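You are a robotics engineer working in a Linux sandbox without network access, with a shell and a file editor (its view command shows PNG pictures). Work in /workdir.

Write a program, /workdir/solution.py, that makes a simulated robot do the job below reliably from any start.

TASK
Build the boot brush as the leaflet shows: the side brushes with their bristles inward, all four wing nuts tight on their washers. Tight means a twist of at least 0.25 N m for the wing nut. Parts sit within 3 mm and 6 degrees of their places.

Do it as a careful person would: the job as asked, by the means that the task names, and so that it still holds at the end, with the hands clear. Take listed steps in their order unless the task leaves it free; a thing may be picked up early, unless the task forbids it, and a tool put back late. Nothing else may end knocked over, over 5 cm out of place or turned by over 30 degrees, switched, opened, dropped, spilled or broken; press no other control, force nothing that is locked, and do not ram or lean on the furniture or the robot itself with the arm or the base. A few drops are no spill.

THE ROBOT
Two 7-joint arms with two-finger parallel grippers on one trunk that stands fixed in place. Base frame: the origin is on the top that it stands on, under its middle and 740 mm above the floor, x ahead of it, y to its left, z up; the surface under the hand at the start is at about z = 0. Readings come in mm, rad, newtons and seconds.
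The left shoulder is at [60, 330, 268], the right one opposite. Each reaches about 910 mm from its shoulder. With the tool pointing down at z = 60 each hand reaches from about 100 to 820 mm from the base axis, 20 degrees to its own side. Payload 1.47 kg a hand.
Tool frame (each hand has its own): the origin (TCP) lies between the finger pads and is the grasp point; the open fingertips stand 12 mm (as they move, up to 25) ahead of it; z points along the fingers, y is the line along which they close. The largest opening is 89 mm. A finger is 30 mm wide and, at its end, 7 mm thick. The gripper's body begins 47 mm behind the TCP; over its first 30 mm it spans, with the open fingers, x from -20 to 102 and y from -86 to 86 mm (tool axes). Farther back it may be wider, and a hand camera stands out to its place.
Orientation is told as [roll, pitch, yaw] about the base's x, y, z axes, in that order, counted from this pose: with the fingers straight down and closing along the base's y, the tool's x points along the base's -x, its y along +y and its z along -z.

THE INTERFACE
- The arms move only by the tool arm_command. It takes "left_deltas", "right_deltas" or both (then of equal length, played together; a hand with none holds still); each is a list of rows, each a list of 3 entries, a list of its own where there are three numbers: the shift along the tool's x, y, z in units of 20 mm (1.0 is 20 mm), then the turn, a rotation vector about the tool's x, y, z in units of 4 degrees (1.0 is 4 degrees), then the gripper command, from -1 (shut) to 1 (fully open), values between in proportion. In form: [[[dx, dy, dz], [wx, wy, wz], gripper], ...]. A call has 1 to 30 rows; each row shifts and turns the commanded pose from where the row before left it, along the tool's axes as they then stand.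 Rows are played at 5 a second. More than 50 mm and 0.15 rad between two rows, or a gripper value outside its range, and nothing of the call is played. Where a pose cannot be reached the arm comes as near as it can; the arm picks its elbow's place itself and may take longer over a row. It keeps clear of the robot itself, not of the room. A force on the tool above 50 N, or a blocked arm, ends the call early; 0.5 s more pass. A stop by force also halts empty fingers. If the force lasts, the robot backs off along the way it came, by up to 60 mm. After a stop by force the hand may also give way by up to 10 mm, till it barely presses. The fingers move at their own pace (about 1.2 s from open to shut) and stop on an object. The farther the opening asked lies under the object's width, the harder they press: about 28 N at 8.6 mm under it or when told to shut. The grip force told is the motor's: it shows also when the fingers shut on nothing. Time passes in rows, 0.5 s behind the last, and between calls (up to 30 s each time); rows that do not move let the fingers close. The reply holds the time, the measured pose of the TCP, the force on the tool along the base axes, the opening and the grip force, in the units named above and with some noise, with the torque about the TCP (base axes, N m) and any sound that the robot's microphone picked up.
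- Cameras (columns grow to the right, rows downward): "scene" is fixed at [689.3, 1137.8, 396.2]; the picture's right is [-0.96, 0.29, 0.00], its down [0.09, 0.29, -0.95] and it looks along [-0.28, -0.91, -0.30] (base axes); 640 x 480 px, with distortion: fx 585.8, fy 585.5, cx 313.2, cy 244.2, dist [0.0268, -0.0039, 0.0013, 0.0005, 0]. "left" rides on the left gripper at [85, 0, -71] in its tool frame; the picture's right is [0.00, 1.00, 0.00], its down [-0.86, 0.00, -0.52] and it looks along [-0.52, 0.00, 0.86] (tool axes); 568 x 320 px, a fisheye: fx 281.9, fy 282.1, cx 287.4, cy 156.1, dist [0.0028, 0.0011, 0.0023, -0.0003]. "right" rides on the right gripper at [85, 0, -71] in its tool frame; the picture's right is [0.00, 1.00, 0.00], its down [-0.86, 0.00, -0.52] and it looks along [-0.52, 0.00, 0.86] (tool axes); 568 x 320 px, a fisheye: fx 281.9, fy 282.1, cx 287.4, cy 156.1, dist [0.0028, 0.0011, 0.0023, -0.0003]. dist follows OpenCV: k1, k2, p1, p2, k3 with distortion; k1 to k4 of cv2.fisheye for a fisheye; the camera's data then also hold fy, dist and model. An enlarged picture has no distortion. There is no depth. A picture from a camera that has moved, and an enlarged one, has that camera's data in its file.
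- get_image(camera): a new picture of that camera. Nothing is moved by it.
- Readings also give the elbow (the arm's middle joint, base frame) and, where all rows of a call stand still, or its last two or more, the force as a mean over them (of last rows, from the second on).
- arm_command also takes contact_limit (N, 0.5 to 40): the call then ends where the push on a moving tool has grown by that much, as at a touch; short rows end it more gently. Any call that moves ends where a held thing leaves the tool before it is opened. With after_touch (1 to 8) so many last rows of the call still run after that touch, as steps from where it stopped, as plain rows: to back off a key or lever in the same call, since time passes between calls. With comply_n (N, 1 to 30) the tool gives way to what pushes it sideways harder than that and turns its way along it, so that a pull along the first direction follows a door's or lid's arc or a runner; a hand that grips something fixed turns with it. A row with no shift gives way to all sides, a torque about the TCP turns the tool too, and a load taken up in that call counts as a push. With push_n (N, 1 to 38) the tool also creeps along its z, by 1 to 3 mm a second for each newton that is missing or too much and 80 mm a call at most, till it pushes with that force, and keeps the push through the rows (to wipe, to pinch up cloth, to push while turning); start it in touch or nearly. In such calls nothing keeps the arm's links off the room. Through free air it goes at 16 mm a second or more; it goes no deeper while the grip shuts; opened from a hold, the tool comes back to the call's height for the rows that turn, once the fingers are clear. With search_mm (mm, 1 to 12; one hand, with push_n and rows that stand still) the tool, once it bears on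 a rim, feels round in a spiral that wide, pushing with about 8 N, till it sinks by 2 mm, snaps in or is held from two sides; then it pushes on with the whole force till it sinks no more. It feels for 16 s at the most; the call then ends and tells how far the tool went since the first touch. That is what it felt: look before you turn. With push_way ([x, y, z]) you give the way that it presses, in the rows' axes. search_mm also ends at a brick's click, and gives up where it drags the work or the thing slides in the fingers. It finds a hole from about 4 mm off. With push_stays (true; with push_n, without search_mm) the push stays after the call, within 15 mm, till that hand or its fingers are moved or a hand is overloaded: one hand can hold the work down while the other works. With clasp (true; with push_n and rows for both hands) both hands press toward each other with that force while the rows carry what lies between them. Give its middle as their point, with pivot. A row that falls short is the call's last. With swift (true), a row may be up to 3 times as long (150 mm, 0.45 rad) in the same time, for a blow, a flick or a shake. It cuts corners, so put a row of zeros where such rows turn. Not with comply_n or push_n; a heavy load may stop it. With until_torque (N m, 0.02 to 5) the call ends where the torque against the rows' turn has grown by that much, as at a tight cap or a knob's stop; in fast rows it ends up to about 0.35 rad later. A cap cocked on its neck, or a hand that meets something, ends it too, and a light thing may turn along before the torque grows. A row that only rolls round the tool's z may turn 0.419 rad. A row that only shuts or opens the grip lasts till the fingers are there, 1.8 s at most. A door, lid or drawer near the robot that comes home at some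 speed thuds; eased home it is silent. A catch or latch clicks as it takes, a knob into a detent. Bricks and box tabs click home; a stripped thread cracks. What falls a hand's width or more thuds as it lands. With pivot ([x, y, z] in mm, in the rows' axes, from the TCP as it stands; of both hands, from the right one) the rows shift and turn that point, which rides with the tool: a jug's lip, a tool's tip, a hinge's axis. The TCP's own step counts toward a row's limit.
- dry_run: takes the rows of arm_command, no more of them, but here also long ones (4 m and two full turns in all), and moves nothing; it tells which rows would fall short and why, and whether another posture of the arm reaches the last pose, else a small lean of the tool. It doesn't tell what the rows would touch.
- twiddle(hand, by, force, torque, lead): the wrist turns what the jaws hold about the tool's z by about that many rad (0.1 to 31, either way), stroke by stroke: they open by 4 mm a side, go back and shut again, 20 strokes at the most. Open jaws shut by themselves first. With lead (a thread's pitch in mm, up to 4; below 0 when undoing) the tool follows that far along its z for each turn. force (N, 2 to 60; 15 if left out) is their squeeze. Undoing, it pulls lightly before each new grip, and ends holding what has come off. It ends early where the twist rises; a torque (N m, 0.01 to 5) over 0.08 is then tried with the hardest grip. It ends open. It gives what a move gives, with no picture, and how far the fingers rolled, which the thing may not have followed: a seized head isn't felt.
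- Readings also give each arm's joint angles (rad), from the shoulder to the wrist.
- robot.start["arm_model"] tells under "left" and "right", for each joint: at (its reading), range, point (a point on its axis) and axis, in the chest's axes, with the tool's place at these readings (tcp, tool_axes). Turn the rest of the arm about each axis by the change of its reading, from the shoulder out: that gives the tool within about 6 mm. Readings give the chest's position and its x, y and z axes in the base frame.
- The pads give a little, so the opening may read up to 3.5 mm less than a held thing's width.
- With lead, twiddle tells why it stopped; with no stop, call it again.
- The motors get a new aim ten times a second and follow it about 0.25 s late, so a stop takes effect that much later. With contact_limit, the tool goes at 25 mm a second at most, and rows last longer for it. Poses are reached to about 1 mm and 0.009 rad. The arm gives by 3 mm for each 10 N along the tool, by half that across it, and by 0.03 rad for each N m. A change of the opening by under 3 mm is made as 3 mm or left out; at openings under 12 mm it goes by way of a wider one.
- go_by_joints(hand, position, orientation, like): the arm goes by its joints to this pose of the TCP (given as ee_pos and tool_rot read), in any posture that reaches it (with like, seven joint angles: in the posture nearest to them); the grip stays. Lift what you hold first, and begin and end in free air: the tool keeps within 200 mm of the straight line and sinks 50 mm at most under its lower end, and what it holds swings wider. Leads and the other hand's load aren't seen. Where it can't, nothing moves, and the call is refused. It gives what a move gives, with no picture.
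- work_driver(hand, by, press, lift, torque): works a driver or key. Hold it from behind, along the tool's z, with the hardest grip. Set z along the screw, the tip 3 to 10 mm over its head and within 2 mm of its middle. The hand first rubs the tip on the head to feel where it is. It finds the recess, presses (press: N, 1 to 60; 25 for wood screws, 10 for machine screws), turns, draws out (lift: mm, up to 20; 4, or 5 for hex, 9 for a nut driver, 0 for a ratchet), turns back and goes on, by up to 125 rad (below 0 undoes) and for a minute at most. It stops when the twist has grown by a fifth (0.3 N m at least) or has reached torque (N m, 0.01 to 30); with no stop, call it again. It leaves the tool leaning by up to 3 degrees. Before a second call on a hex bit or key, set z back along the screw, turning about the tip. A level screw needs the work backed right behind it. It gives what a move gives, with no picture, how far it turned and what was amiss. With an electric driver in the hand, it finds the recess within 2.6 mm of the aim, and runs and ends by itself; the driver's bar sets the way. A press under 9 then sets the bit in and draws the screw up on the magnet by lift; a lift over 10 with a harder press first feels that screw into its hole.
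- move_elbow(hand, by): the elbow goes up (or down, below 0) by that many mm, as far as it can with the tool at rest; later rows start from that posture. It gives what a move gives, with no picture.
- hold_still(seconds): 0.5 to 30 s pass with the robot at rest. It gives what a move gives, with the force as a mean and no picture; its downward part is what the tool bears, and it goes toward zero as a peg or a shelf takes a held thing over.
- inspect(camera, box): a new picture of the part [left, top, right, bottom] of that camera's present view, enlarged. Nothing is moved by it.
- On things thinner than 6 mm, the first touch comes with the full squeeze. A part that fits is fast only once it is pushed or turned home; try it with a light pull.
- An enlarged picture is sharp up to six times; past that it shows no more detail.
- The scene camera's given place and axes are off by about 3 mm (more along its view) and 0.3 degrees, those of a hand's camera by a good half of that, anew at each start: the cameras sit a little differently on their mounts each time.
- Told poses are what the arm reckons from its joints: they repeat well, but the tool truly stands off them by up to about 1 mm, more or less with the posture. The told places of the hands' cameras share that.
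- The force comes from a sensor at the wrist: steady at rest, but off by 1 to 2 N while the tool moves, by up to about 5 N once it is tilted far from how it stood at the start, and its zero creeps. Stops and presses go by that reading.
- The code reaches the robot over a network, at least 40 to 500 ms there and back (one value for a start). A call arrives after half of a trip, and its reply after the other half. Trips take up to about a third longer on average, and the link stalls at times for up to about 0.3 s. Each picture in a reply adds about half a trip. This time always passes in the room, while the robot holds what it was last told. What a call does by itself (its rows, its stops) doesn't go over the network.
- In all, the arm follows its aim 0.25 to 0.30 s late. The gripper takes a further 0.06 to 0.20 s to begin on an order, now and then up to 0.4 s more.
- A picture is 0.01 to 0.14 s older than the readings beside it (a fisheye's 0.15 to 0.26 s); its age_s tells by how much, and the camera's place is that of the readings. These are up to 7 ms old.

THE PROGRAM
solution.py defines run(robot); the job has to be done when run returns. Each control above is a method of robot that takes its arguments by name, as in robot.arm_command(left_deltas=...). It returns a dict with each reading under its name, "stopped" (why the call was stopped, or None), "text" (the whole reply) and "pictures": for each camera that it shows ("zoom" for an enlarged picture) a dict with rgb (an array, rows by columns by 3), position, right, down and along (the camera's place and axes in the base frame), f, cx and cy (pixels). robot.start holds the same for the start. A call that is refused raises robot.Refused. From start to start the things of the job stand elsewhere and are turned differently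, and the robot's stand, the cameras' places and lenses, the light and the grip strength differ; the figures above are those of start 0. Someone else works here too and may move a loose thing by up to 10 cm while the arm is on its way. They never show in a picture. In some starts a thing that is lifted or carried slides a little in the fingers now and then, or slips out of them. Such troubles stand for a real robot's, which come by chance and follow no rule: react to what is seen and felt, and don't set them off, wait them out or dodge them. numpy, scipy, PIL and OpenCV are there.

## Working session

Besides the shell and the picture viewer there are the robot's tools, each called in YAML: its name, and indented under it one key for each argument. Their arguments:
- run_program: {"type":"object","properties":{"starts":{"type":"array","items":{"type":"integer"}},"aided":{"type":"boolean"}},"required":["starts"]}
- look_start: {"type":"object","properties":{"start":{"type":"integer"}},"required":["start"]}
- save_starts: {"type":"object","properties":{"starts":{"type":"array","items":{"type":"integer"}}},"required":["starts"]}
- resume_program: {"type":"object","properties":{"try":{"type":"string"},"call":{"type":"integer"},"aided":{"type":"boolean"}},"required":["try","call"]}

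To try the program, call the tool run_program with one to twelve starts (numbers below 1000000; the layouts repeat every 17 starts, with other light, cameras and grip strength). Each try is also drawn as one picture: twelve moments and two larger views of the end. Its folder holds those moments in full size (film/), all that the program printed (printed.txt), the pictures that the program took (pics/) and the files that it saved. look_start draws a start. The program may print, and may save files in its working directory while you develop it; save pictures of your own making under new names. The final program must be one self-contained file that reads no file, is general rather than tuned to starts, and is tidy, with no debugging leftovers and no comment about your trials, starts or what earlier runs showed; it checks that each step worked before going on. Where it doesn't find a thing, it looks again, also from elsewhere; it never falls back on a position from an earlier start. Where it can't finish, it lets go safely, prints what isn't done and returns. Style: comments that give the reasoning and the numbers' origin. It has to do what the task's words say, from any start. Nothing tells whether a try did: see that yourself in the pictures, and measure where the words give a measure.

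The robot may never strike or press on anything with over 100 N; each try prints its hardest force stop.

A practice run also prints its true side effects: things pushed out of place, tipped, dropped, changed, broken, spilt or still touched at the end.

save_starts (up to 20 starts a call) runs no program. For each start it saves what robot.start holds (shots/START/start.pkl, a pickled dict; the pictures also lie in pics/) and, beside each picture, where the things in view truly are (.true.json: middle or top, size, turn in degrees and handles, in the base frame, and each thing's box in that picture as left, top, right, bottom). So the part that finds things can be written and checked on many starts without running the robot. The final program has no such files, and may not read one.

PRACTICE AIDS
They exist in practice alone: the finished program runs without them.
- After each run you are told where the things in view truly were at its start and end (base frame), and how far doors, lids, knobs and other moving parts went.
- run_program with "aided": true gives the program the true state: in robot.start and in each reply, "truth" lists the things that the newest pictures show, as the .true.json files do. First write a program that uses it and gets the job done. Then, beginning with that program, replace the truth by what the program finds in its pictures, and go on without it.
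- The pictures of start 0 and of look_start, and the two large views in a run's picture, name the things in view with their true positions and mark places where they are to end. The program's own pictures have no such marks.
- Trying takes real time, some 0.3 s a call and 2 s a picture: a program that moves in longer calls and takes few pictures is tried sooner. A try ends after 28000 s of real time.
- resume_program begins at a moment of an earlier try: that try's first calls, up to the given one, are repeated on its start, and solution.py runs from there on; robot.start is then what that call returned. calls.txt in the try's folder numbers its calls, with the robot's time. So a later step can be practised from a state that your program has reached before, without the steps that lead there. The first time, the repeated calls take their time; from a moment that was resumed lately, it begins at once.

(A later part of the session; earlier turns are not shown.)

View /workdir/runs/044_start131/film.png

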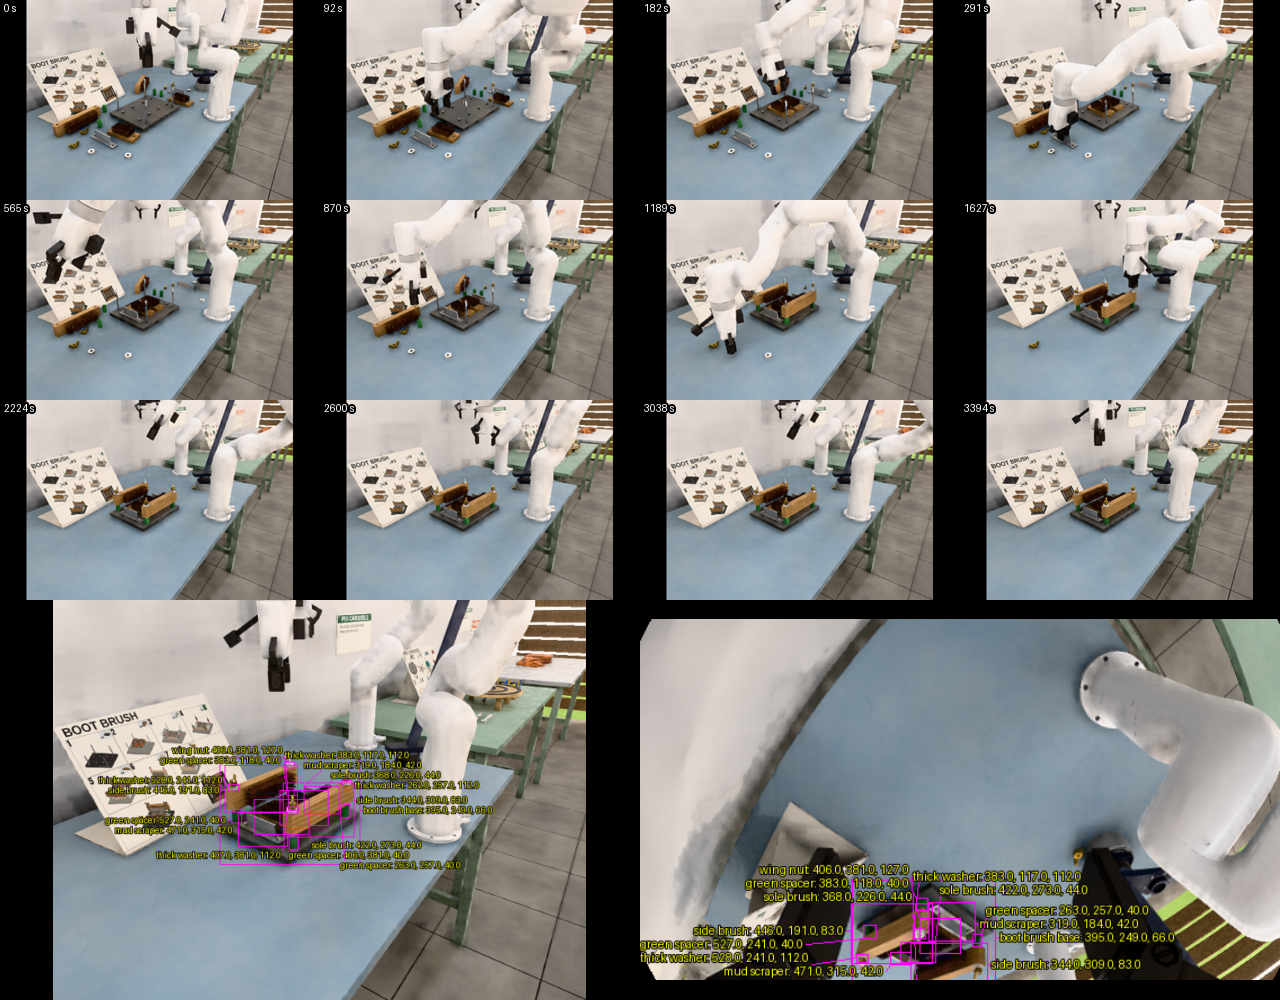

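```bash
cd /workdir; cat dev/src/p4_arm.py
```

```text
# --------------------------------------------------------------------------
# The arms
# --------------------------------------------------------------------------

TRAVEL_Z = 245.0        # of the TCP: the bottom of a carried side brush clears the studs by 75 mm
GUARD_Z = 190.0         # below this the hand or its load could meet a stud, so it feels its way down
LANE = 360.0            # this far from its shoulder the hand can turn freely, clear of the robot and the leaflet
LANE_ENDS = 60.0        # to either side of straight ahead; beyond, the robot's own post and other arm are near
FOLDED = 240.0          # this far from its shoulder an idle hand waits
ROW_SHIFT, ROW_TURN = 40.0, 7.5                          # per row, a little under what a row may do
WRIST = 247.0, 76.0     # the wrist lies this far behind the TCP, and beside the tool's axis
FULL_STRETCH = 635.0    # shoulder to wrist; the elbow is straight at 649
LEAST_RADIUS = 175.0    # nearer than this to the shoulder, the top of the hand meets the folded arm
LOWEST_WRIST = 175.0    # its housing then passes over the studs
EASY_JOINTS = (0, 0, 0, 1.8, 0, 1.3, 0)                  # rad: elbow up, the hand straight ahead and pointing down
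ELBOW_ASIDE = 150.0     # half the upper arm's length; from farther out the forearm may sink down to the work
LIGHT_PUSH = 4.0        # twice as much tilts a washer in the fingers
WRIST_STOP = 25.0       # the last joint ends where the camera faces the shoulder; keep this far from there


def steps_to(start, goal, stride=ROW_SHIFT, twist=ROW_TURN):
    """The poses of a straight move, one per row."""
    distance, angle = apart(start, goal)
    count = int(max(1, np.ceil(distance / stride), np.ceil(angle / twist)))
    turn = rotation_of(inverse(start) @ goal)
    path = []
    for share in np.arange(1, count + 1) / count:
        step = start @ pose(turn=turn * share)
        step[:3, 3] = start[:3, 3] + (goal[:3, 3] - start[:3, 3]) * share
        path.append(step)
    return path


def lean_of(tool):
    """How far the hand is from pointing straight down."""
    return np.degrees(np.arccos(np.clip(-tool[2, 2], -1, 1)))


def is_steep(tool):
    return lean_of(tool) > 35


def drawn_back(tool, by):
    return tool @ pose((0, 0, -by))


def raised(tool, by):
    return upright(0, 0, by) @ tool


def at_height(tool, z):
    return raised(tool, z - tool[2, 3])


class Arm:
    """One arm.  Rows are steps from the commanded pose, so that pose is kept here as the aim."""

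    def __init__(self, robot, side):
        self.robot, self.side = robot, side
        self.shoulder = np.add(robot.start["arm_model"][side]["point"][0], robot.start["chest position"])
        self.read(robot.start)
        self.aim, self.asked = self.tool, self.opening
        self.lane = LANE
        self.table = None                                 # the table's colour in this hand's camera
        self.mount = np.zeros(6)                          # how the camera sits off its told place

    def read(self, reply):
        def reading(name):
            return np.array(reply[f"{self.side}_{name}"], float)

        self.tool = pose(reading("ee_pos"), Rotation.from_euler("xyz", reading("tool_rot")).as_rotvec(degrees=True))
        self.tool = self.tool @ DOWN
        self.opening, self.force, self.torque = float(reading("opening")), reading("wrist_force"), reading("torque")
        self.joints, self.elbow = reading("joint angles"), reading("elbow")

    # -- what the arm can do

    def bearing(self, position):
        return np.degrees(np.arctan2(*(np.asarray(position)[1::-1] - self.shoulder[1::-1])))

    def wind(self, tool):
        """How far the wrist is wound from its stop, 0 to 360."""
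        return (heading(tool) - self.bearing(tool[:3, 3])) % 360

    def radius(self, position):
        return np.linalg.norm(position[:2] - self.shoulder[:2])

    def wrist(self, tool):
        """Where the wrist is: it lies on the side of the tool that faces the shoulder."""
        side = carry(inverse(tool), self.shoulder)[:2]
        return carry(tool, (*side * WRIST[1] / np.linalg.norm(side), -WRIST[0]))

    def stretch(self, tool):
        return np.linalg.norm(self.wrist(tool) - self.shoulder)

    def spread(self, tool):
        """The level distance from the shoulder to the top of the hand."""
        return self.radius(carry(tool, (0, 0, -WRIST[0])))

    def suits(self, tool):
        """Whether the pose is within the arm's easy range.  Fingers in line with the forearm would flip the wrist."""
        if is_steep(tool) and self.radius(tool[:3, 3] + tool[:3, 2]) - self.radius(tool[:3, 3]) > 0.3:
            return False
        return (WRIST_STOP <= self.wind(tool) <= 360 - WRIST_STOP and self.spread(tool) > LEAST_RADIUS
                and self.stretch(tool) < FULL_STRETCH and self.wrist(tool)[2] > LOWEST_WRIST)

    def at_radius(self, tool, radius):
        """The pose, moved level toward the shoulder or away from it."""
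        outward = tool[:2, 3] - self.shoulder[:2]
        return upright(*outward * (radius / np.linalg.norm(outward) - 1)) @ tool

    def drawn_in(self, tool):
        """The pose, moved toward the shoulder until it is in reach."""
        while self.stretch(tool) >= FULL_STRETCH and self.radius(tool[:3, 3]) > self.lane:
            tool = self.at_radius(tool, self.radius(tool[:3, 3]) - 4)
        return tool

    def in_lane(self, bearing, z, wind, lean=(0, 0, 0)):
        """The hand's pose in the lane round the shoulder; lean is its rotation from pointing straight down."""
        position = carry(upright(*self.shoulder[:2], z, bearing), (self.lane, 0, 0))
        return pose(position, (0, 0, bearing + wind)) @ pose(turn=lean) @ DOWN

    def onto_lane(self, tool):
        """The nearest pose in the lane, with the wrist wound the same and without a steep tilt."""
        tool = hand_pose(tool[:3, 3], heading(tool)) if is_steep(tool) else tool
        bearing, shoulder = self.bearing(tool[:3, 3]), upright(*self.shoulder[:2])
        excess = bearing - np.clip(bearing, -LANE_ENDS, LANE_ENDS)
        return shoulder @ upright(0, 0, 0, -excess) @ inverse(shoulder) @ self.at_radius(tool, self.lane)

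    def swing(self, start, goal):
        """The poses of a move along the lane, in which the wrist turns the way round that avoids its stop."""
        first, last = (np.array([self.bearing(end[:3, 3]), end[2, 3], self.wind(end),
                                 *rotation_of(upright(0, 0, 0, -heading(end)) @ end @ DOWN)]) for end in (start, goal))
        change = last - first
        change[0] = wrapped(change[0])
        distance = np.hypot(np.radians(change[0]) * self.lane, change[1])
        angle = np.hypot(change[0] + change[2], np.linalg.norm(change[3:]))
        count = int(max(1, np.ceil(distance / ROW_SHIFT), np.ceil(angle / ROW_TURN)))
        return [self.in_lane(*step[:3], step[3:]) for step in np.linspace(first, first + change, count + 1)[1:]]

    def route(self, start, goal):
        """Up to the travel height, into the lane, along it, out of it, and down."""
        leave, arrive = (self.drawn_in(at_height(end, max(TRAVEL_Z, end[2, 3]))) for end in (start, goal))
        joined, left = self.onto_lane(leave), self.onto_lane(arrive)
        return (steps_to(start, leave) + steps_to(leave, joined) + self.swing(joined, left)
                + steps_to(left, arrive) + steps_to(arrive, goal))

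    def rows(self, path):
        moves = [inverse(a) @ b for a, b in zip([self.aim, *path], path)]
        grip = float(np.clip(2 * self.asked / FULL_OPENING - 1, -1, 1))
        return [[(move[:3, 3] / 20).tolist(), (rotation_of(move) / 4).tolist(), grip] for move in moves]

    def can_follow(self, path):
        """Asks the robot, which also knows its own body, whether it could follow the path."""
        picks = np.unique(np.linspace(0, len(path) - 1, 30).round().astype(int))
        try:
            reply = self.robot.dry_run(**{f"{self.side}_deltas": self.rows([path[i] for i in picks])})
        except self.robot.Refused:                        # more than it will look ahead
            return False
        return "fall short" not in reply["text"]

    # -- moving

    def play(self, path, **options):
        """Plays the poses as rows; returns why the robot stopped early, or None."""
        for first in range(0, len(path), 30):
            part = path[first:first + 30]
            reply = self.robot.arm_command(**{f"{self.side}_deltas": self.rows(part)}, **options)
            self.read(reply)
            self.aim = part[-1]
            distance, angle = apart(self.aim, self.tool)
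            if reply["stopped"]:
                self.aim = self.tool                      # the robot goes on from where it came to
                return reply["stopped"]
            if distance > 15 or angle > 5 or ("out of reach" in reply["text"] and distance > 2.5):
                self.aim = self.tool
                raise Setback(f"the {self.side} arm fell short of its aim")
        return None

    def follow(self, path, **options):
        """A move through free air, with a row at rest to let the arm arrive."""
        stopped = self.play(path + path[-1:], **options)
        if stopped:
            raise Setback(f"the arm {stopped}")

    def go(self, goal):
        """A move to anywhere, above the things on the table."""
        path = self.route(self.aim, goal)
        last_high = max(index for index, step in enumerate(path) if step[2, 3] > GUARD_Z)
        self.follow(path[:last_high + 1])
        # Rows go along the tool's axes, so a slight lean adds up on a long way.
        if apart(self.aim, self.tool)[0] > 2:
            self.aim = self.tool
        if last_high + 1 < len(path):
            self.follow(steps_to(self.aim, goal, 10), contact_limit=5)

    def fold_away(self):
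        """Draws the hand in before its shoulder, camera to the outside.  It feels its way, as a wall may be near."""
        self.lane = FOLDED
        self.follow(self.route(self.aim, self.in_lane(0, 400, 270 if self.side == "left" else 90)), contact_limit=10)
        with suppress(self.robot.Refused):                # an elbow that is fully up does not stick out toward the other arm
            self.read(self.robot.move_elbow(hand=self.side, by=150))

    def untwist(self):
        """The arm picks its own posture.  If that has drifted far, it is brought back to elbow up and wrist unflipped."""
        aside = carry(upright(0, 0, 0, -self.bearing(self.tool[:3, 3])), self.elbow - self.shoulder)[1]
        if abs(aside) < ELBOW_ASIDE and np.abs(self.joints - EASY_JOINTS)[[0, 2, 4]].max() < 1.9:
            return
        home, high = self.in_lane(0, 400, 180), at_height(self.onto_lane(self.aim), 400)
        for path in (self.route(self.aim, home), self.route(self.aim, high), steps_to(self.aim, at_height(self.aim, 400))):
            if self.can_follow(path):
                self.follow(path)
                break
        try:
            reply = self.robot.go_by_joints(hand=self.side, position=home[:3, 3].tolist(), like=list(EASY_JOINTS),
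                                            orientation=Rotation.from_matrix((home @ DOWN)[:3, :3]).as_euler("xyz").tolist())
        except self.robot.Refused:
            return
        self.read(reply)
        self.aim = self.tool if reply["stopped"] else home

    def shift(self, goal, stride=ROW_SHIFT):
        self.follow(steps_to(self.aim, goal, stride))

    def rise(self, z=TRAVEL_Z):
        if self.aim[2, 3] < z - 1:
            self.shift(self.drawn_in(at_height(self.aim, z)))

    def settle(self, goal):
        """Goes to a pose nearby and trims the aim by what the readings still lack.

        The joints stick by about half a mm, so a full correction would only hunt to and fro.
        """
        self.shift(goal)
        for _ in range(2):
            lack = inverse(self.tool) @ goal
            if np.linalg.norm(lack[:3, 3]) < 0.6 and np.linalg.norm(rotation_of(lack)) < 0.25:
                break
            self.shift(self.aim @ pose(0.7 * lack[:3, 3], 0.7 * rotation_of(lack)))

    def sink(self, depth, limit, stride=5.0):
        """Goes straight down until something resists with that force; tells whether something did."""
        goal = raised(self.aim, -depth)
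        return self.play(steps_to(self.aim, goal, stride) + [goal], contact_limit=limit) is not None

    def reach_down(self, goal, gap):
        """Lowers the open fingers round a part.  The aim is trimmed that far above the goal, before they pass its top."""
        touched = self.sink(self.aim[2, 3] - goal[2, 3] - gap, 4)
        if not touched:
            self.settle(raised(goal, gap))
            touched = self.sink(gap, 4)
        if touched and self.tool[2, 3] > goal[2, 3] + 1.5:
            raise Setback("the fingers met something on their way down")
        if touched:                                       # the table
            self.shift(raised(self.aim, 0.7))

    def hold(self, goal):
        """A small step and a rest, after which the force and torque read are steady means."""
        return self.play([goal] * 3)

    def wiggle(self, radius):
        """Rubs the held part once round a small circle, under the push that it has."""
        ring = [upright(*point) @ self.aim for point in circle(0, 0, 0, radius, 10)]
        self.play(ring + [ring[0], self.aim], contact_limit=8)
        self.hold(self.aim)

    def ease(self, depth, unloaded):
        """Creeps down under a light push and gives way to what pushes sideways; tells whether it got that deep.

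        So the bevels of pin and hole lead a part in from 2 mm off, without tilting it in the fingers.
        Where it stands on a flat edge, nothing leads it, and it is wiggled.
        unloaded: the force and torque that were read with the part hanging free.
        """
        goal, heights, radii = self.tool[2, 3] - depth, [], [1.2, 1.7, 2.2]
        for _ in range(50):
            heights.append(self.tool[2, 3])
            if heights[-1] <= goal:
                return True
            if len(heights) > 4 and heights[-5] - heights[-1] < 0.4:
                if not radii:
                    break
                self.wiggle(radii.pop(0))
                heights = heights[-1:]
            force, torque = self.force - unloaded[0], self.torque - unloaded[1]
            # The arm gives by 0.3 mm per N along the tool, 0.15 across it and 1.7 degrees per N m.
            shift = np.clip((0.25 * force[0], 0.25 * force[1], 0.3 * (force[2] - LIGHT_PUSH)), -1.2, 1.2)
            here = upright(*self.aim[:3, 3])
            self.hold(here @ upright(*shift, np.clip(1.7 * torque[2], -0.4, 0.4)) @ inverse(here) @ self.aim)
        return False

    def grip(self, opening):
        self.asked = float(np.clip(opening, 0, FULL_OPENING))
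        return self.play([self.aim])

    def rest(self, seconds=0.6):
        """Stands still, after which the force and torque are steady means."""
        self.read(self.robot.hold_still(seconds=seconds))

    # -- looking

    def hand(self):
        return Thing(hand_shape(int(np.clip(round(self.opening), 0, 89))), self.tool)

    def viewpoint(self, target, distance, wind, tilt):
        """The hand's pose from which the camera looks at the target from that far."""
        tool = hand_pose(target, 0)
        for _ in range(4):
            tool = hand_pose((0, 0, 0), self.bearing(tool[:3, 3]) + wind, tilt)
            tool[:3, 3] = target - carry(tool @ CAMERA, (0, 0, distance))
        return tool

    def look(self):
        """A picture of the largest square in view that the gripper's body stays out of."""
        picture = self.robot.inspect(camera=self.side, box=[135, 0, 439, 304])["pictures"]["zoom"]
        if self.table is None:
            self.table = table_colour(picture["rgb"])
        return View(picture, self.hand(), self.table, self.mount)
```

```bash
cd /workdir; sed -n 1,270p dev/src/p7_job.py
```

```text
# --------------------------------------------------------------------------
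# The job
# --------------------------------------------------------------------------

# Where the camera looks down for the parts, in the base's frame: first around it, then farther out.
NEAR_STATIONS = ((260, 40), (260, -120), (0, 0), (-260, -120), (-260, 40))
FAR_STATIONS = ((-200, 170), (-420, 80), (-420, -120), (0, -150), (420, -120), (420, 80), (200, 200), (0, 200))
SPARE_TRIES = 14        # in each step


class Job:
    """The arm nearer to the work does all of it.  The other one is folded away, as the two would be in each other's way."""

    def __init__(self, robot):
        arms = [Arm(robot, "left"), Arm(robot, "right")]
        self.middle = np.mean([arm.tool[:3, 3] for arm in arms], axis=0) * (1, 1, 0)          # of the work, roughly
        self.arm, self.idle = sorted(arms, key=lambda arm: arm.radius(self.middle))
        self.bench = Bench()
        self.held = None                                  # the part in the hand, in the tool's frame
        self.width = None                                 # the opening at which it is held
        self.taken_from = None                            # where it stood
        self.mishaps = []                                 # places where a part may have been lost or upset
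        self.failed = []                                  # pairs of pick and place that did not work
        self.tight = 0                                    # wing nuts

    # -- looking around

    def look_at(self, target, distance=450, wind=180, tilt=LOOK_DOWN):
        """A view of the target, from about the side asked; None if the arm gets to no such place."""
        arm, target = self.arm, np.array(target, float)
        for swing, lean in itertools.product((0, -30, 30, -60, 60, -100, 100), (tilt, 15, 0)):
            goal = arm.viewpoint(target, distance, wind + swing, lean)
            if (arm.suits(goal) and clearance(goal, FULL_OPENING, self.bench.room) > 20
                    and arm.can_follow(arm.route(arm.aim, goal))):
                with suppress(Setback):                   # near the other arm, a move may fall short where its dry run did not
                    arm.go(goal)
                    return arm.look()
        return None

    def locate_base(self):
        """Looks down on the middle of the work, then on places around it."""
        bench = self.bench
        for dx, dy in ((0, 0), (-120, 0), (0, -120), (120, 0), (0, 120), (-200, -200), (200, 200), (200, -200), (-200, 200)):
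            view = self.look_at(self.middle + (dx, dy, 0), 480)
            # The base looks the same either way round: its frame stays as it was, at first with x to the left.
            base = view and find_base(view, bench.built, heading(bench.base.pose) if bench.base else 90)
            if base:
                bench.base, self.middle = base, base.pose[:3, 3]
                return view
        raise Setback("the base is nowhere to be seen")

    def calibrate(self):
        """Finds how the camera sits on the hand, from five sides of the base."""
        for _ in range(3):
            self.locate_base()
            centre = carry(self.bench.base.pose, (0, 0, PLATE_TOP))
            views = [self.look_at(centre, *stand) for stand in ((430, 180), (360, 95), (325, 40, 0), (325, 200, 0), (360, 265))]
            views = [view for view in views if view]
            mount, base, share = calibrate(self.bench.base, views, [])
            if len(views) >= 3 and share > 0.8:
                self.arm.mount, self.bench.base = mount, base
                return views
        raise Setback("the camera's views of the base do not agree")

    def review(self, spot, distance=450):
        """Looks down on a spot of the table and takes in what is there now."""
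        view = self.look_at((*spot[:2], 0), distance)
        if view:
            self.bench.note(view)

    def knows_of(self, kind, count):
        return len(self.bench.of_kind(kind)) + len(self.bench.fallen(kind)) >= count

    def search(self, stations, steps=None, wind=180):
        """Looks down on the stations; with steps, only until all their parts are known."""
        views = []
        for station in stations:
            if steps and all(self.knows_of(kind, len(seats)) for kind, seats in steps):
                break
            view = self.look_at(carry(self.bench.base.pose, (*station, 0)), wind=wind)
            if view:
                self.bench.note(view)
                views.append(view)
        return views

    def survey(self):
        self.arm.rise(350)
        self.idle.rise(350)
        self.idle.fold_away()
        self.bench.map_room(self.calibrate() + self.search(NEAR_STATIONS) + self.search(FAR_STATIONS, STEPS))

    # -- one part

    def plan(self, starts, ends):
        """The best pair of a pick and a place that the arm can do with one grasp, or None."""
        def doubted(stop):
            """What has failed is next tried in another way, if there is a good one."""
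            gaps = [apart(stop.tool, other.tool) for pair in self.failed for other in pair]
            return stop._replace(worth=stop.worth - sum(2 + 4 * (angle < 40) for distance, angle in gaps if distance < 50))

        arm = self.arm
        arm.untwist()
        starts, ends = list(map(doubted, starts)), list(map(doubted, ends))
        for _ in range(80):
            pick, place = best_pair(starts, ends) or (None, None)
            if not pick:
                break
            there = arm.route(arm.aim, lookout(pick.tool, pick.grasp)) + [pick.tool]
            if not arm.can_follow(arm.route(arm.aim, place.tool)):
                ends = [stop for stop in ends if stop is not place]
            elif not arm.can_follow(there) or not arm.can_follow(there + arm.route(pick.tool, place.tool)):
                starts = [stop for stop in starts if stop is not pick]
            else:
                self.failed.append((pick, place))         # until it has worked
                self.mishaps.append(pick.target.middle)
                return pick, place
        return None

    def choose(self, kind, ends):
        """How to take a loose part of this kind to one of the places."""
        pair = self.plan(picks(self.bench, self.arm, kind), ends)
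        if not pair:
            self.mishaps += [thing.middle for thing in self.bench.of_kind(kind)]
            self.bench.loose = [thing for thing in self.bench.loose if thing.kind is not kind]        # to be sought anew
            raise Setback(f"no {kind.name} is in sight and in reach")
        return pair

    def take(self, pick):
        """Looks at the part from close by, grips it and lifts it."""
        arm, grasp, kind = self.arm, pick.grasp, pick.target.kind
        arm.go(lookout(pick.tool, grasp))
        self.bench.note(arm.look())
        known = next((thing for thing in self.bench.loose if thing.kind.name == kind.name
                      and np.linalg.norm(thing.middle - pick.target.middle) < 15), None)
        if not known:
            raise Setback(f"the {kind.name} is no longer where it was")
        turn = heading(pick.target.pose) + pick.turn - heading(known.pose)
        swing = wrapped(turn, kind.symmetry) if kind.symmetry else 0
        if abs(swing) > 30 or known.kind.pitch != kind.pitch:
            raise Setback(f"the {kind.name} lies otherwise than was thought")
        part = known.pose @ upright(0, 0, 0, turn - swing)
        tool = part @ grasp.tool
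        if clearance(tool, grasp.width + PICK_ROOM, self.bench.obstacles(known.middle, but=known)) < 0:
            raise Setback(f"there is no room for the fingers at the {kind.name}")

        self.bench.loose.remove(known)                    # if the grasp fails, it has to be found anew
        arm.asked = grasp.width + PICK_ROOM
        arm.shift(raised(tool, LOOK_ABOVE - 10))
        arm.reach_down(tool, kind.height + 35 - tool[2, 3])           # the fingertips are then 10 mm over the part
        arm.grip(0)
        if abs(arm.opening - grasp.width) > 3.5:
            raise Setback(f"the fingers did not close on the {kind.name}")
        # Closing has centred and squared the part.  It still stands on the table, which gives its height.
        in_hand = inverse(grasp.tool)
        in_hand[[0, 2], 3] = (inverse(arm.tool) @ part)[[0, 2], 3]
        held = Thing(known.kind, in_hand)
        self.held = held if kind.pitch else self.in_hand(held, arm.look(), self.bench.things())
        self.width = grasp.width
        self.taken_from = self.held.on(arm.tool).pose
        arm.shift(raised(arm.aim, 60), 15)

    @staticmethod
    def in_hand(held, view, neighbours=()):
        """How the view shows a part in the hand that was last known to lie there as held.

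        neighbours: what may hide some of it, while it still stands on the table.
        A picture tells its height to 2 mm only, so the known height is kept unless the part has slid.
        """
        kind, before = held.kind, held.on(view.hand.pose)
        turn = 0.7 if kind.symmetry else 0
        if kind.radius < 50:                              # seen aslant: sliding would show as a shift along x
            part, share = fit(before, view, neighbours, (2, 0.7, 0, 0, 0, turn), 4)
            shifted = apart(before.pose, part.pose)[0] > 1
            if not neighbours and (shifted or share < 0.85):
                slid, found = fit(before, view, [], (3, 0.7, 3, 0, 4, 8 * turn), 10)          # a round hub may also roll
                if shifted or found > share + 0.1:
                    part, share = slid, found
        else:
            part, share = fit(before, view, neighbours, (3, 0.7, 2, 0.7, 2, turn), 8)
            if abs(part.pose[2, 3] - before.pose[2, 3] - 1) < 2:          # blur makes it seem 1 mm nearer
                part.pose[2, 3] = before.pose[2, 3]
        if share < 0.55:                                  # a background of its own colour swallows up to 0.4 of its edges
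            raise Setback(f"the {kind.name} is not seen in the hand as it was taken")
        return part.on(inverse(view.hand.pose))

    def check_grip(self):
        if abs(self.arm.opening - self.width) > 3.5:
            raise Setback(f"the {self.held.kind.name} has slipped in the fingers")

    def sight(self, place):
        """From one picture: how the part lies in the hand, and where its seat is."""
        arm, bench, kind = self.arm, self.bench, self.held.kind
        view = arm.look()
        self.held = self.in_hand(self.held, view)
        part = self.held.on(arm.tool)
        base, share = fit(bench.base, view, [part], (1, 1, 0, 0, 0, 0.3), 4, bench.built)
        seat = base.pose @ place.target
        if share > 0.6 and kind.radius < 50:
            stud, found = fit(Thing(STUD, at_height(seat, 0)), view, [part, *bench.assembly()[1:]], (1.5, 1.5, 0, 0, 0, 0), 4)
            if found > 0.75:                              # unless the part hides it
                seat, share = at_height(stud.pose, seat[2, 3]), found
        if share < 0.75:
            raise Setback("the base is not where it was")
        return seat @ upright(0, 0, 0, place.turn)

    def held_height(self):
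        """The height of the held part's underside."""
        return self.held.on(self.arm.tool).pose[2, 3]

    def lower(self, edges, rest):
        """Lowers the held part to the height rest, creeping past the edges on its way; tells whether it got there."""
        arm = self.arm
        home = rest + min((edges[0] - rest) / 2, 12)      # a part that has slid in the fingers seems up to 7 mm too high
        arm.hold(arm.aim)
        unloaded = arm.force, arm.torque
        for edge in edges:
            if self.held_height() > edge + 6:
                arm.sink(self.held_height() - edge - 3, 4)
            if not arm.ease(self.held_height() - edge + 4, unloaded):
                return False
        for _ in range(5):
            caught = arm.sink(self.held_height() - rest - 3, 8) and self.held_height() > home
            if not caught or not arm.ease(3, unloaded):
                break
        arm.sink(min(self.held_height() - rest, 5) + (0 if self.held.kind is SPACER else 2.5), 3, 0.8)
        return self.held_height() < home

    def lift_off(self, z):
        """Draws the held part off again; tells whether that worked.

        A wedged part rights itself while the fingers are open, and may then slide down to its seat.
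        """
        arm = self.arm
        for _ in range(3):
            if not arm.sink(self.held_height() - z, 10, 2):
                return True
            arm.grip(self.width + RELEASE_ROOM)
            try:
                self.held = self.in_hand(self.held, arm.look())
            except Setback:
                break
            arm.grip(0)
        return False

    def insert(self, place):
        """Puts the held part over its pins or studs: where it is seen to fit, or failing that a little beside it."""
        arm, kind = self.arm, self.held.kind
        entry = PIN_TOP if kind in (SOLE, SCRAPER) else STUD_TOP
        rest = THREAD_AT if kind is NUT else release_height(kind, place.grasp, place.target)

        def holding_at(seat, z):
            return at_height(seat, z) @ inverse(self.held.pose)

        self.check_grip()
        arm.go(holding_at(self.bench.base.pose @ place.target @ upright(0, 0, 0, place.turn), entry + HOVER))
        for miss in ((0, 0), (0, 0), (2.5, 0), (-2.5, 0), (0, 2), (0, -2)):
            self.check_grip()
            seat = self.sight(place) @ upright(*miss)
            arm.shift(holding_at(seat, entry + 12))
            arm.settle(holding_at(seat, entry + 3))
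            if self.lower((entry, STUD_LEDGE) if kind is SIDE else (entry,), rest):
                return
            if abs(self.held_height() - entry) < 6:       # it stood on top, which tells its true height in the hand
                self.held.pose = inverse(arm.tool) @ at_height(self.held.on(arm.tool).pose, entry)
            if not self.lift_off(entry + HOVER):
                return                                    # the look at its seat will tell
        raise Setback(f"the {kind.name} does not go onto its seat")

    def let_go(self, opening):
        arm = self.arm
```

```bash
cd /workdir; sed -n 270,520p dev/src/p7_job.py
```

```text
        arm = self.arm
        arm.grip(opening)
        self.held = None
        if arm.aim[2, 3] < GUARD_Z:
            arm.shift(raised(arm.aim, 70), 15)
        arm.grip(FULL_OPENING)

    def seen_at(self, part):
        """Looks for the part near its pose in the base's frame; returns it as seen, or None."""
        arm, bench = self.arm, self.bench
        others = [other for other in bench.built if other is not part]
        for wind in (None, 180, 90, 270):                 # first from where the hand is
            view = self.look_at(part.on(bench.base.pose).middle, 260, wind, 0) if wind else arm.look()
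            if view:
                base = fit(bench.base, view, [part.on(bench.base.pose)], (1, 1, 0, 0, 0, 0.3), 4, others)[0]
                seen = on_seat(part.on(base.pose), view, [other.on(base.pose) for other in others])
                if seen:
                    return seen.on(inverse(base.pose))
        return None

    def take_on_stud(self, nut):
        """Brings the open fingers round a nut that is on its stud."""
        arm, where = self.arm, nut.on(self.bench.base.pose).pose
        tools = [hand_pose(where[:3, 3] + (0, 0, HUB_HOLD), heading(where) + turn) for turn in (0, 180)]
        tool = min(tools, key=lambda tool: abs(arm.wind(tool) - 235))
        arm.asked = WINGS_CLEAR
        arm.go(raised(tool, 60))
        arm.reach_down(tool, 30)

    def screw_down(self, nut, in_hand):
        """Tightens a nut that is on its stud, and sees that it has come down to its washer."""
        self.held = None
        self.bench.built.append(nut)
        for _ in range(4):
            tight = False
            try:
                if in_hand:
                    Screwing(self.arm).run()
                    tight = True
            except Setback as setback:
                print(f"Trying again: {setback}.")
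            self.let_go(WINGS_CLEAR)
            seen = self.seen_at(nut)
            if not seen:
                self.bench.built.remove(nut)
                raise Setback("the wing nut is not on its stud")
            if tight and seen.pose[2, 3] < NUT_AT + 3:
                self.tight += 1
                return
            self.take_on_stud(seen)
            in_hand = True
        raise Setback("a wing nut cannot be tightened")

    def fit_one(self, kind, seats):
        """Puts one part on one of the seats."""
        pick, place = self.choose(kind, places(self.bench, self.arm, kind, seats))
        self.take(pick)
        self.insert(place)
        del self.failed[-1], self.mishaps[-1]
        part = Thing(kind, place.target)
        if kind is NUT:
            self.screw_down(part, in_hand=screws_on(pick.grasp))
        else:
            self.let_go(pick.grasp.width + RELEASE_ROOM)
            if not self.seen_at(part):
                raise Setback(f"the {kind.name} is not in its place")
            self.bench.built.append(part)

    # -- mishaps

    def set_down(self, tool):
        """Lowers the held part onto the table by feel, with the hand near this pose."""
        self.mishaps.append(tool[:3, 3])
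        self.arm.go(raised(tool, 60))
        self.arm.sink(50, 4)
        self.arm.sink(14, 3, 1)

    def stand_up(self, kind):
        """Takes a fallen part to a free spot and sets it on its foot, or lays it there so that this can be done next."""
        pick, place = self.choose(kind, clearings(self.bench, self.arm, kind))
        self.take(pick)
        self.check_grip()
        self.set_down(place.tool)
        self.let_go(pick.grasp.width + PICK_ROOM)
        self.arm.untwist()
        self.review(place.target, 300)

    def seek_stray(self, kind, spot):
        """Looks round a spot from several sides, and then more closely at what may be the part."""
        views, stray = [], None
        self.arm.untwist()
        for distance, winds, least in ((380, (70, 180, 290), 0.05), (270, (40, 130, 230, 320), 0.18)):
            spot = (*spot[:2], 40)
            views += [self.look_at(spot, distance + 50)] + [self.look_at(spot, distance, wind, 0) for wind in winds]
            views = [view for view in views if view]
            stray = find_stray(kind, views, self.bench, spot) if len(views) > 1 else None
            if not stray or stray.score < least:
                return None
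            spot = stray.middle
        return stray

    def rescue(self, stray):
        """Takes a stray to a free spot and sets it down as upright as can be; tells whether there was a way."""
        arm, kind = self.arm, stray.kind
        starts = list(itertools.islice(stray_picks(self.bench, arm, stray), 20))
        pick, place = self.plan(starts, stray_places(self.bench, arm, starts)) or (None, None)
        if not pick:
            return False
        arm.asked = pick.grasp.width + STRAY_ROOM
        arm.go(drawn_back(pick.tool, RUN_IN))
        arm.settle(drawn_back(pick.tool, RUN_IN))
        arm.play(steps_to(arm.aim, drawn_back(arm.aim, -RUN_IN), 5), contact_limit=4)
        if apart(arm.tool, pick.tool)[0] > 4:
            raise Setback("the fingers met something on their way in")
        arm.grip(0)
        if abs(arm.opening - pick.grasp.width) > 3.5:
            raise Setback(f"the fingers did not close on the {kind.name}")
        self.held, self.width = Thing(kind, inverse(pick.grasp.tool)), pick.grasp.width
        self.taken_from = self.held.on(place.tool).pose
        if arm.sink(-60, 15):
            self.held = None
            raise Setback(f"the {kind.name} could not be lifted out")
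        self.check_grip()
        self.set_down(place.tool)
        arm.grip(self.width + RELEASE_ROOM)
        self.held = None
        arm.shift(drawn_back(arm.aim, RUN_IN), 5)
        self.let_go(arm.asked)
        arm.untwist()
        self.review(place.target, 350)
        return True

    def recover(self, kind):
        """Looks for a part that stands neither on the table nor on a seat; tells whether it could be fetched."""
        searched = []
        for spot in self.mishaps[::-1]:
            if all(np.linalg.norm((spot - other)[:2]) > 80 for other in searched):
                searched.append(spot)
                stray = self.seek_stray(kind, spot)
                if stray and self.rescue(stray):
                    return True
        return False

    def distrust(self, kind):
        """A part that defeats try after try may not lie as it seems to from above: it is then sought as a stray."""
        parts = self.bench.of_kind(kind) + self.bench.fallen(kind)
        if parts:
            part = min(parts, key=lambda part: np.linalg.norm(part.middle - self.mishaps[-1]))
            self.bench.loose.remove(part)
            self.mishaps.append(part.middle)

    def check_seats(self, kind, seats):
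        """A part that is missing from the table may have dropped onto its seat."""
        for part in (Thing(kind, seat) for seat in seats):
            if not self.seen_at(part):
                continue
            if kind is NUT:
                self.screw_down(part, in_hand=False)
            else:
                self.bench.built.append(part)

    def free_hand(self):
        """Sets what the hand holds back where it stood, and lifts the open hand."""
        arm = self.arm
        arm.rest(1)                                       # fingers that have lost their part shut meanwhile
        if self.held and arm.opening > 2:
            self.set_down(self.taken_from @ inverse(self.held.pose))
        elif self.held:
            self.mishaps.append(arm.tool[:3, 3])
        self.let_go(max(arm.asked, arm.opening + RELEASE_ROOM))

    # -- the whole job

    def free_seats(self, kind, seats):
        return [seat for seat in seats if not any(part.kind is kind and part.pose is seat for part in self.bench.built)]

    def go_on(self, kind, seats, setbacks):
        """Does the next thing that a step needs.  After a setback the hand is freed and the table looked at anew."""
        bench = self.bench
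        if setbacks:
            bench.upset = True
            self.free_hand()
        self.arm.untwist()
        if setbacks:
            bench.note(self.locate_base())
            self.review(self.mishaps[-1])
        free = self.free_seats(kind, seats)
        self.search(NEAR_STATIONS + FAR_STATIONS, [(kind, free)], (180, 180, 130, 230)[setbacks % 4])
        if not self.knows_of(kind, len(free)):
            self.check_seats(kind, free)
            free = self.free_seats(kind, seats)
        elif setbacks and setbacks % 3 == 0:
            self.distrust(kind)
        if not free or (not self.knows_of(kind, len(free)) and self.recover(kind)):
            return
        if bench.fallen(kind) and not bench.of_kind(kind):
            self.stand_up(bench.fallen(kind)[0].kind)
        else:
            self.fit_one(kind, free)

    def do_step(self, kind, seats):
        """One step of the leaflet."""
        self.failed, self.mishaps, setbacks = [], [self.bench.base.middle], 0          # setbacks in a row
        for _ in range(len(seats) + SPARE_TRIES):
            try:
                self.go_on(kind, seats, setbacks)
                setbacks = 0
            except Setback as setback:
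                print(f"Trying again: {setback}.")
                setbacks += 1
            if not setbacks and not self.free_seats(kind, seats):
                return
        raise Setback(f"too many tries at a {kind.name} have failed")

    def build(self):
        self.survey()
        for kind, seats in STEPS:
            self.do_step(kind, seats)

    def withdraw(self):
        """Leaves the hand empty and clear of the work."""
        self.free_hand()
        self.arm.go(self.arm.in_lane(self.arm.bearing(self.middle), 350, 180))

    def left_to_do(self):
        tasks = [(len(self.free_seats(kind, seats)), f"{kind.name} to fit") for kind, seats in STEPS]
        tasks.append((len(STUDS) - self.tight, "wing nut to tighten"))
        return [f"{count} x {task}" for count, task in tasks if count]


def run(robot):
    job = Job(robot)
    for stage in (job.build, job.withdraw):
        try:
            stage()
        except (Setback, robot.Refused) as trouble:
            print(f"Stopped: {trouble}.")
    undone = job.left_to_do()
    print("Not done: " + ", ".join(undone) + "." if undone else "The boot brush is built and its wing nuts are tight.")
```

```bash
cd /workdir; ls runs/044_start131/pics | wc -l; ls runs/044_start131/pics | tail -8; ls runs/044_start131/film; cat dev/rawpics.py; grep -n -v "arm_command\|dry_run" runs/044_start131/calls.txt | awk '$2>1150 && $2<1900' | head -150
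```

```text
576
942_zoom.json
942_zoom.png
949_zoom.json
949_zoom.png
957_zoom.json
957_zoom.png
960_zoom.json
960_zoom.png
00_0s.png
01_92s.png
02_182s.png
03_291s.png
04_565s.png
05_870s.png
06_1189s.png
07_1627s.png
08_2224s.png
09_2600s.png
10_3038s.png
11_3394s.png
exec(open('/workdir/dev/dv.py').read())
import json
def raw(r,k,opening=88):
    F=sorted(glob.glob(f'/workdir/runs/{r}/pics/*_zoom.png'),key=lambda f:int(f.split('/')[-1].split('_')[0]))
    p=json.load(open(F[k][:-3]+'json')); p['rgb']=cv2.imread(F[k])[...,::-1].copy(); C=np.eye(4); C[:3]=np.c_[p['right'],p['down'],p['along'],p['position']]
    v=View(p,Thing(hand_shape(opening),C@inverse(CAMERA)),table_colour(cv2.imread(F[0])[...,::-1].copy()),np.zeros(6)); v.rgb=p['rgb']; return v
620:620 1171.4 s inspect
626:626 1181.5 s inspect
634:634 1194.8 s inspect
637:637 1201.8 s inspect
655:655 1225.2 s inspect
661:661 1234.9 s inspect
669:669 1246.9 s inspect
672:672 1254.2 s inspect
690:690 1277.6 s inspect
706:706 1289.1 s inspect
714:714 1301.4 s inspect
718:718 1311.1 s inspect
736:736 1335.0 s inspect
742:742 1345.4 s inspect
750:750 1357.6 s inspect
753:753 1364.7 s inspect
770:770 1386.7 s inspect
776:776 1396.5 s inspect
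783:783 1409.4 s inspect
787:787 1421.6 s inspect
879:879 1574.3 s inspect
886:886 1588.6 s inspect
894:894 1603.2 s inspect
897:897 1611.7 s inspect
989:989 1759.4 s inspect
995:995 1768.9 s inspect
1003:1003 1780.8 s inspect
1006:1006 1785.7 s hold_still
1011:1011 1794.1 s inspect
1014:1014 1801.9 s inspect
1017:1017 1808.0 s go_by_joints
1025:1025 1817.0 s inspect
1032:1032 1828.5 s inspect
1036:1036 1838.0 s inspect
```

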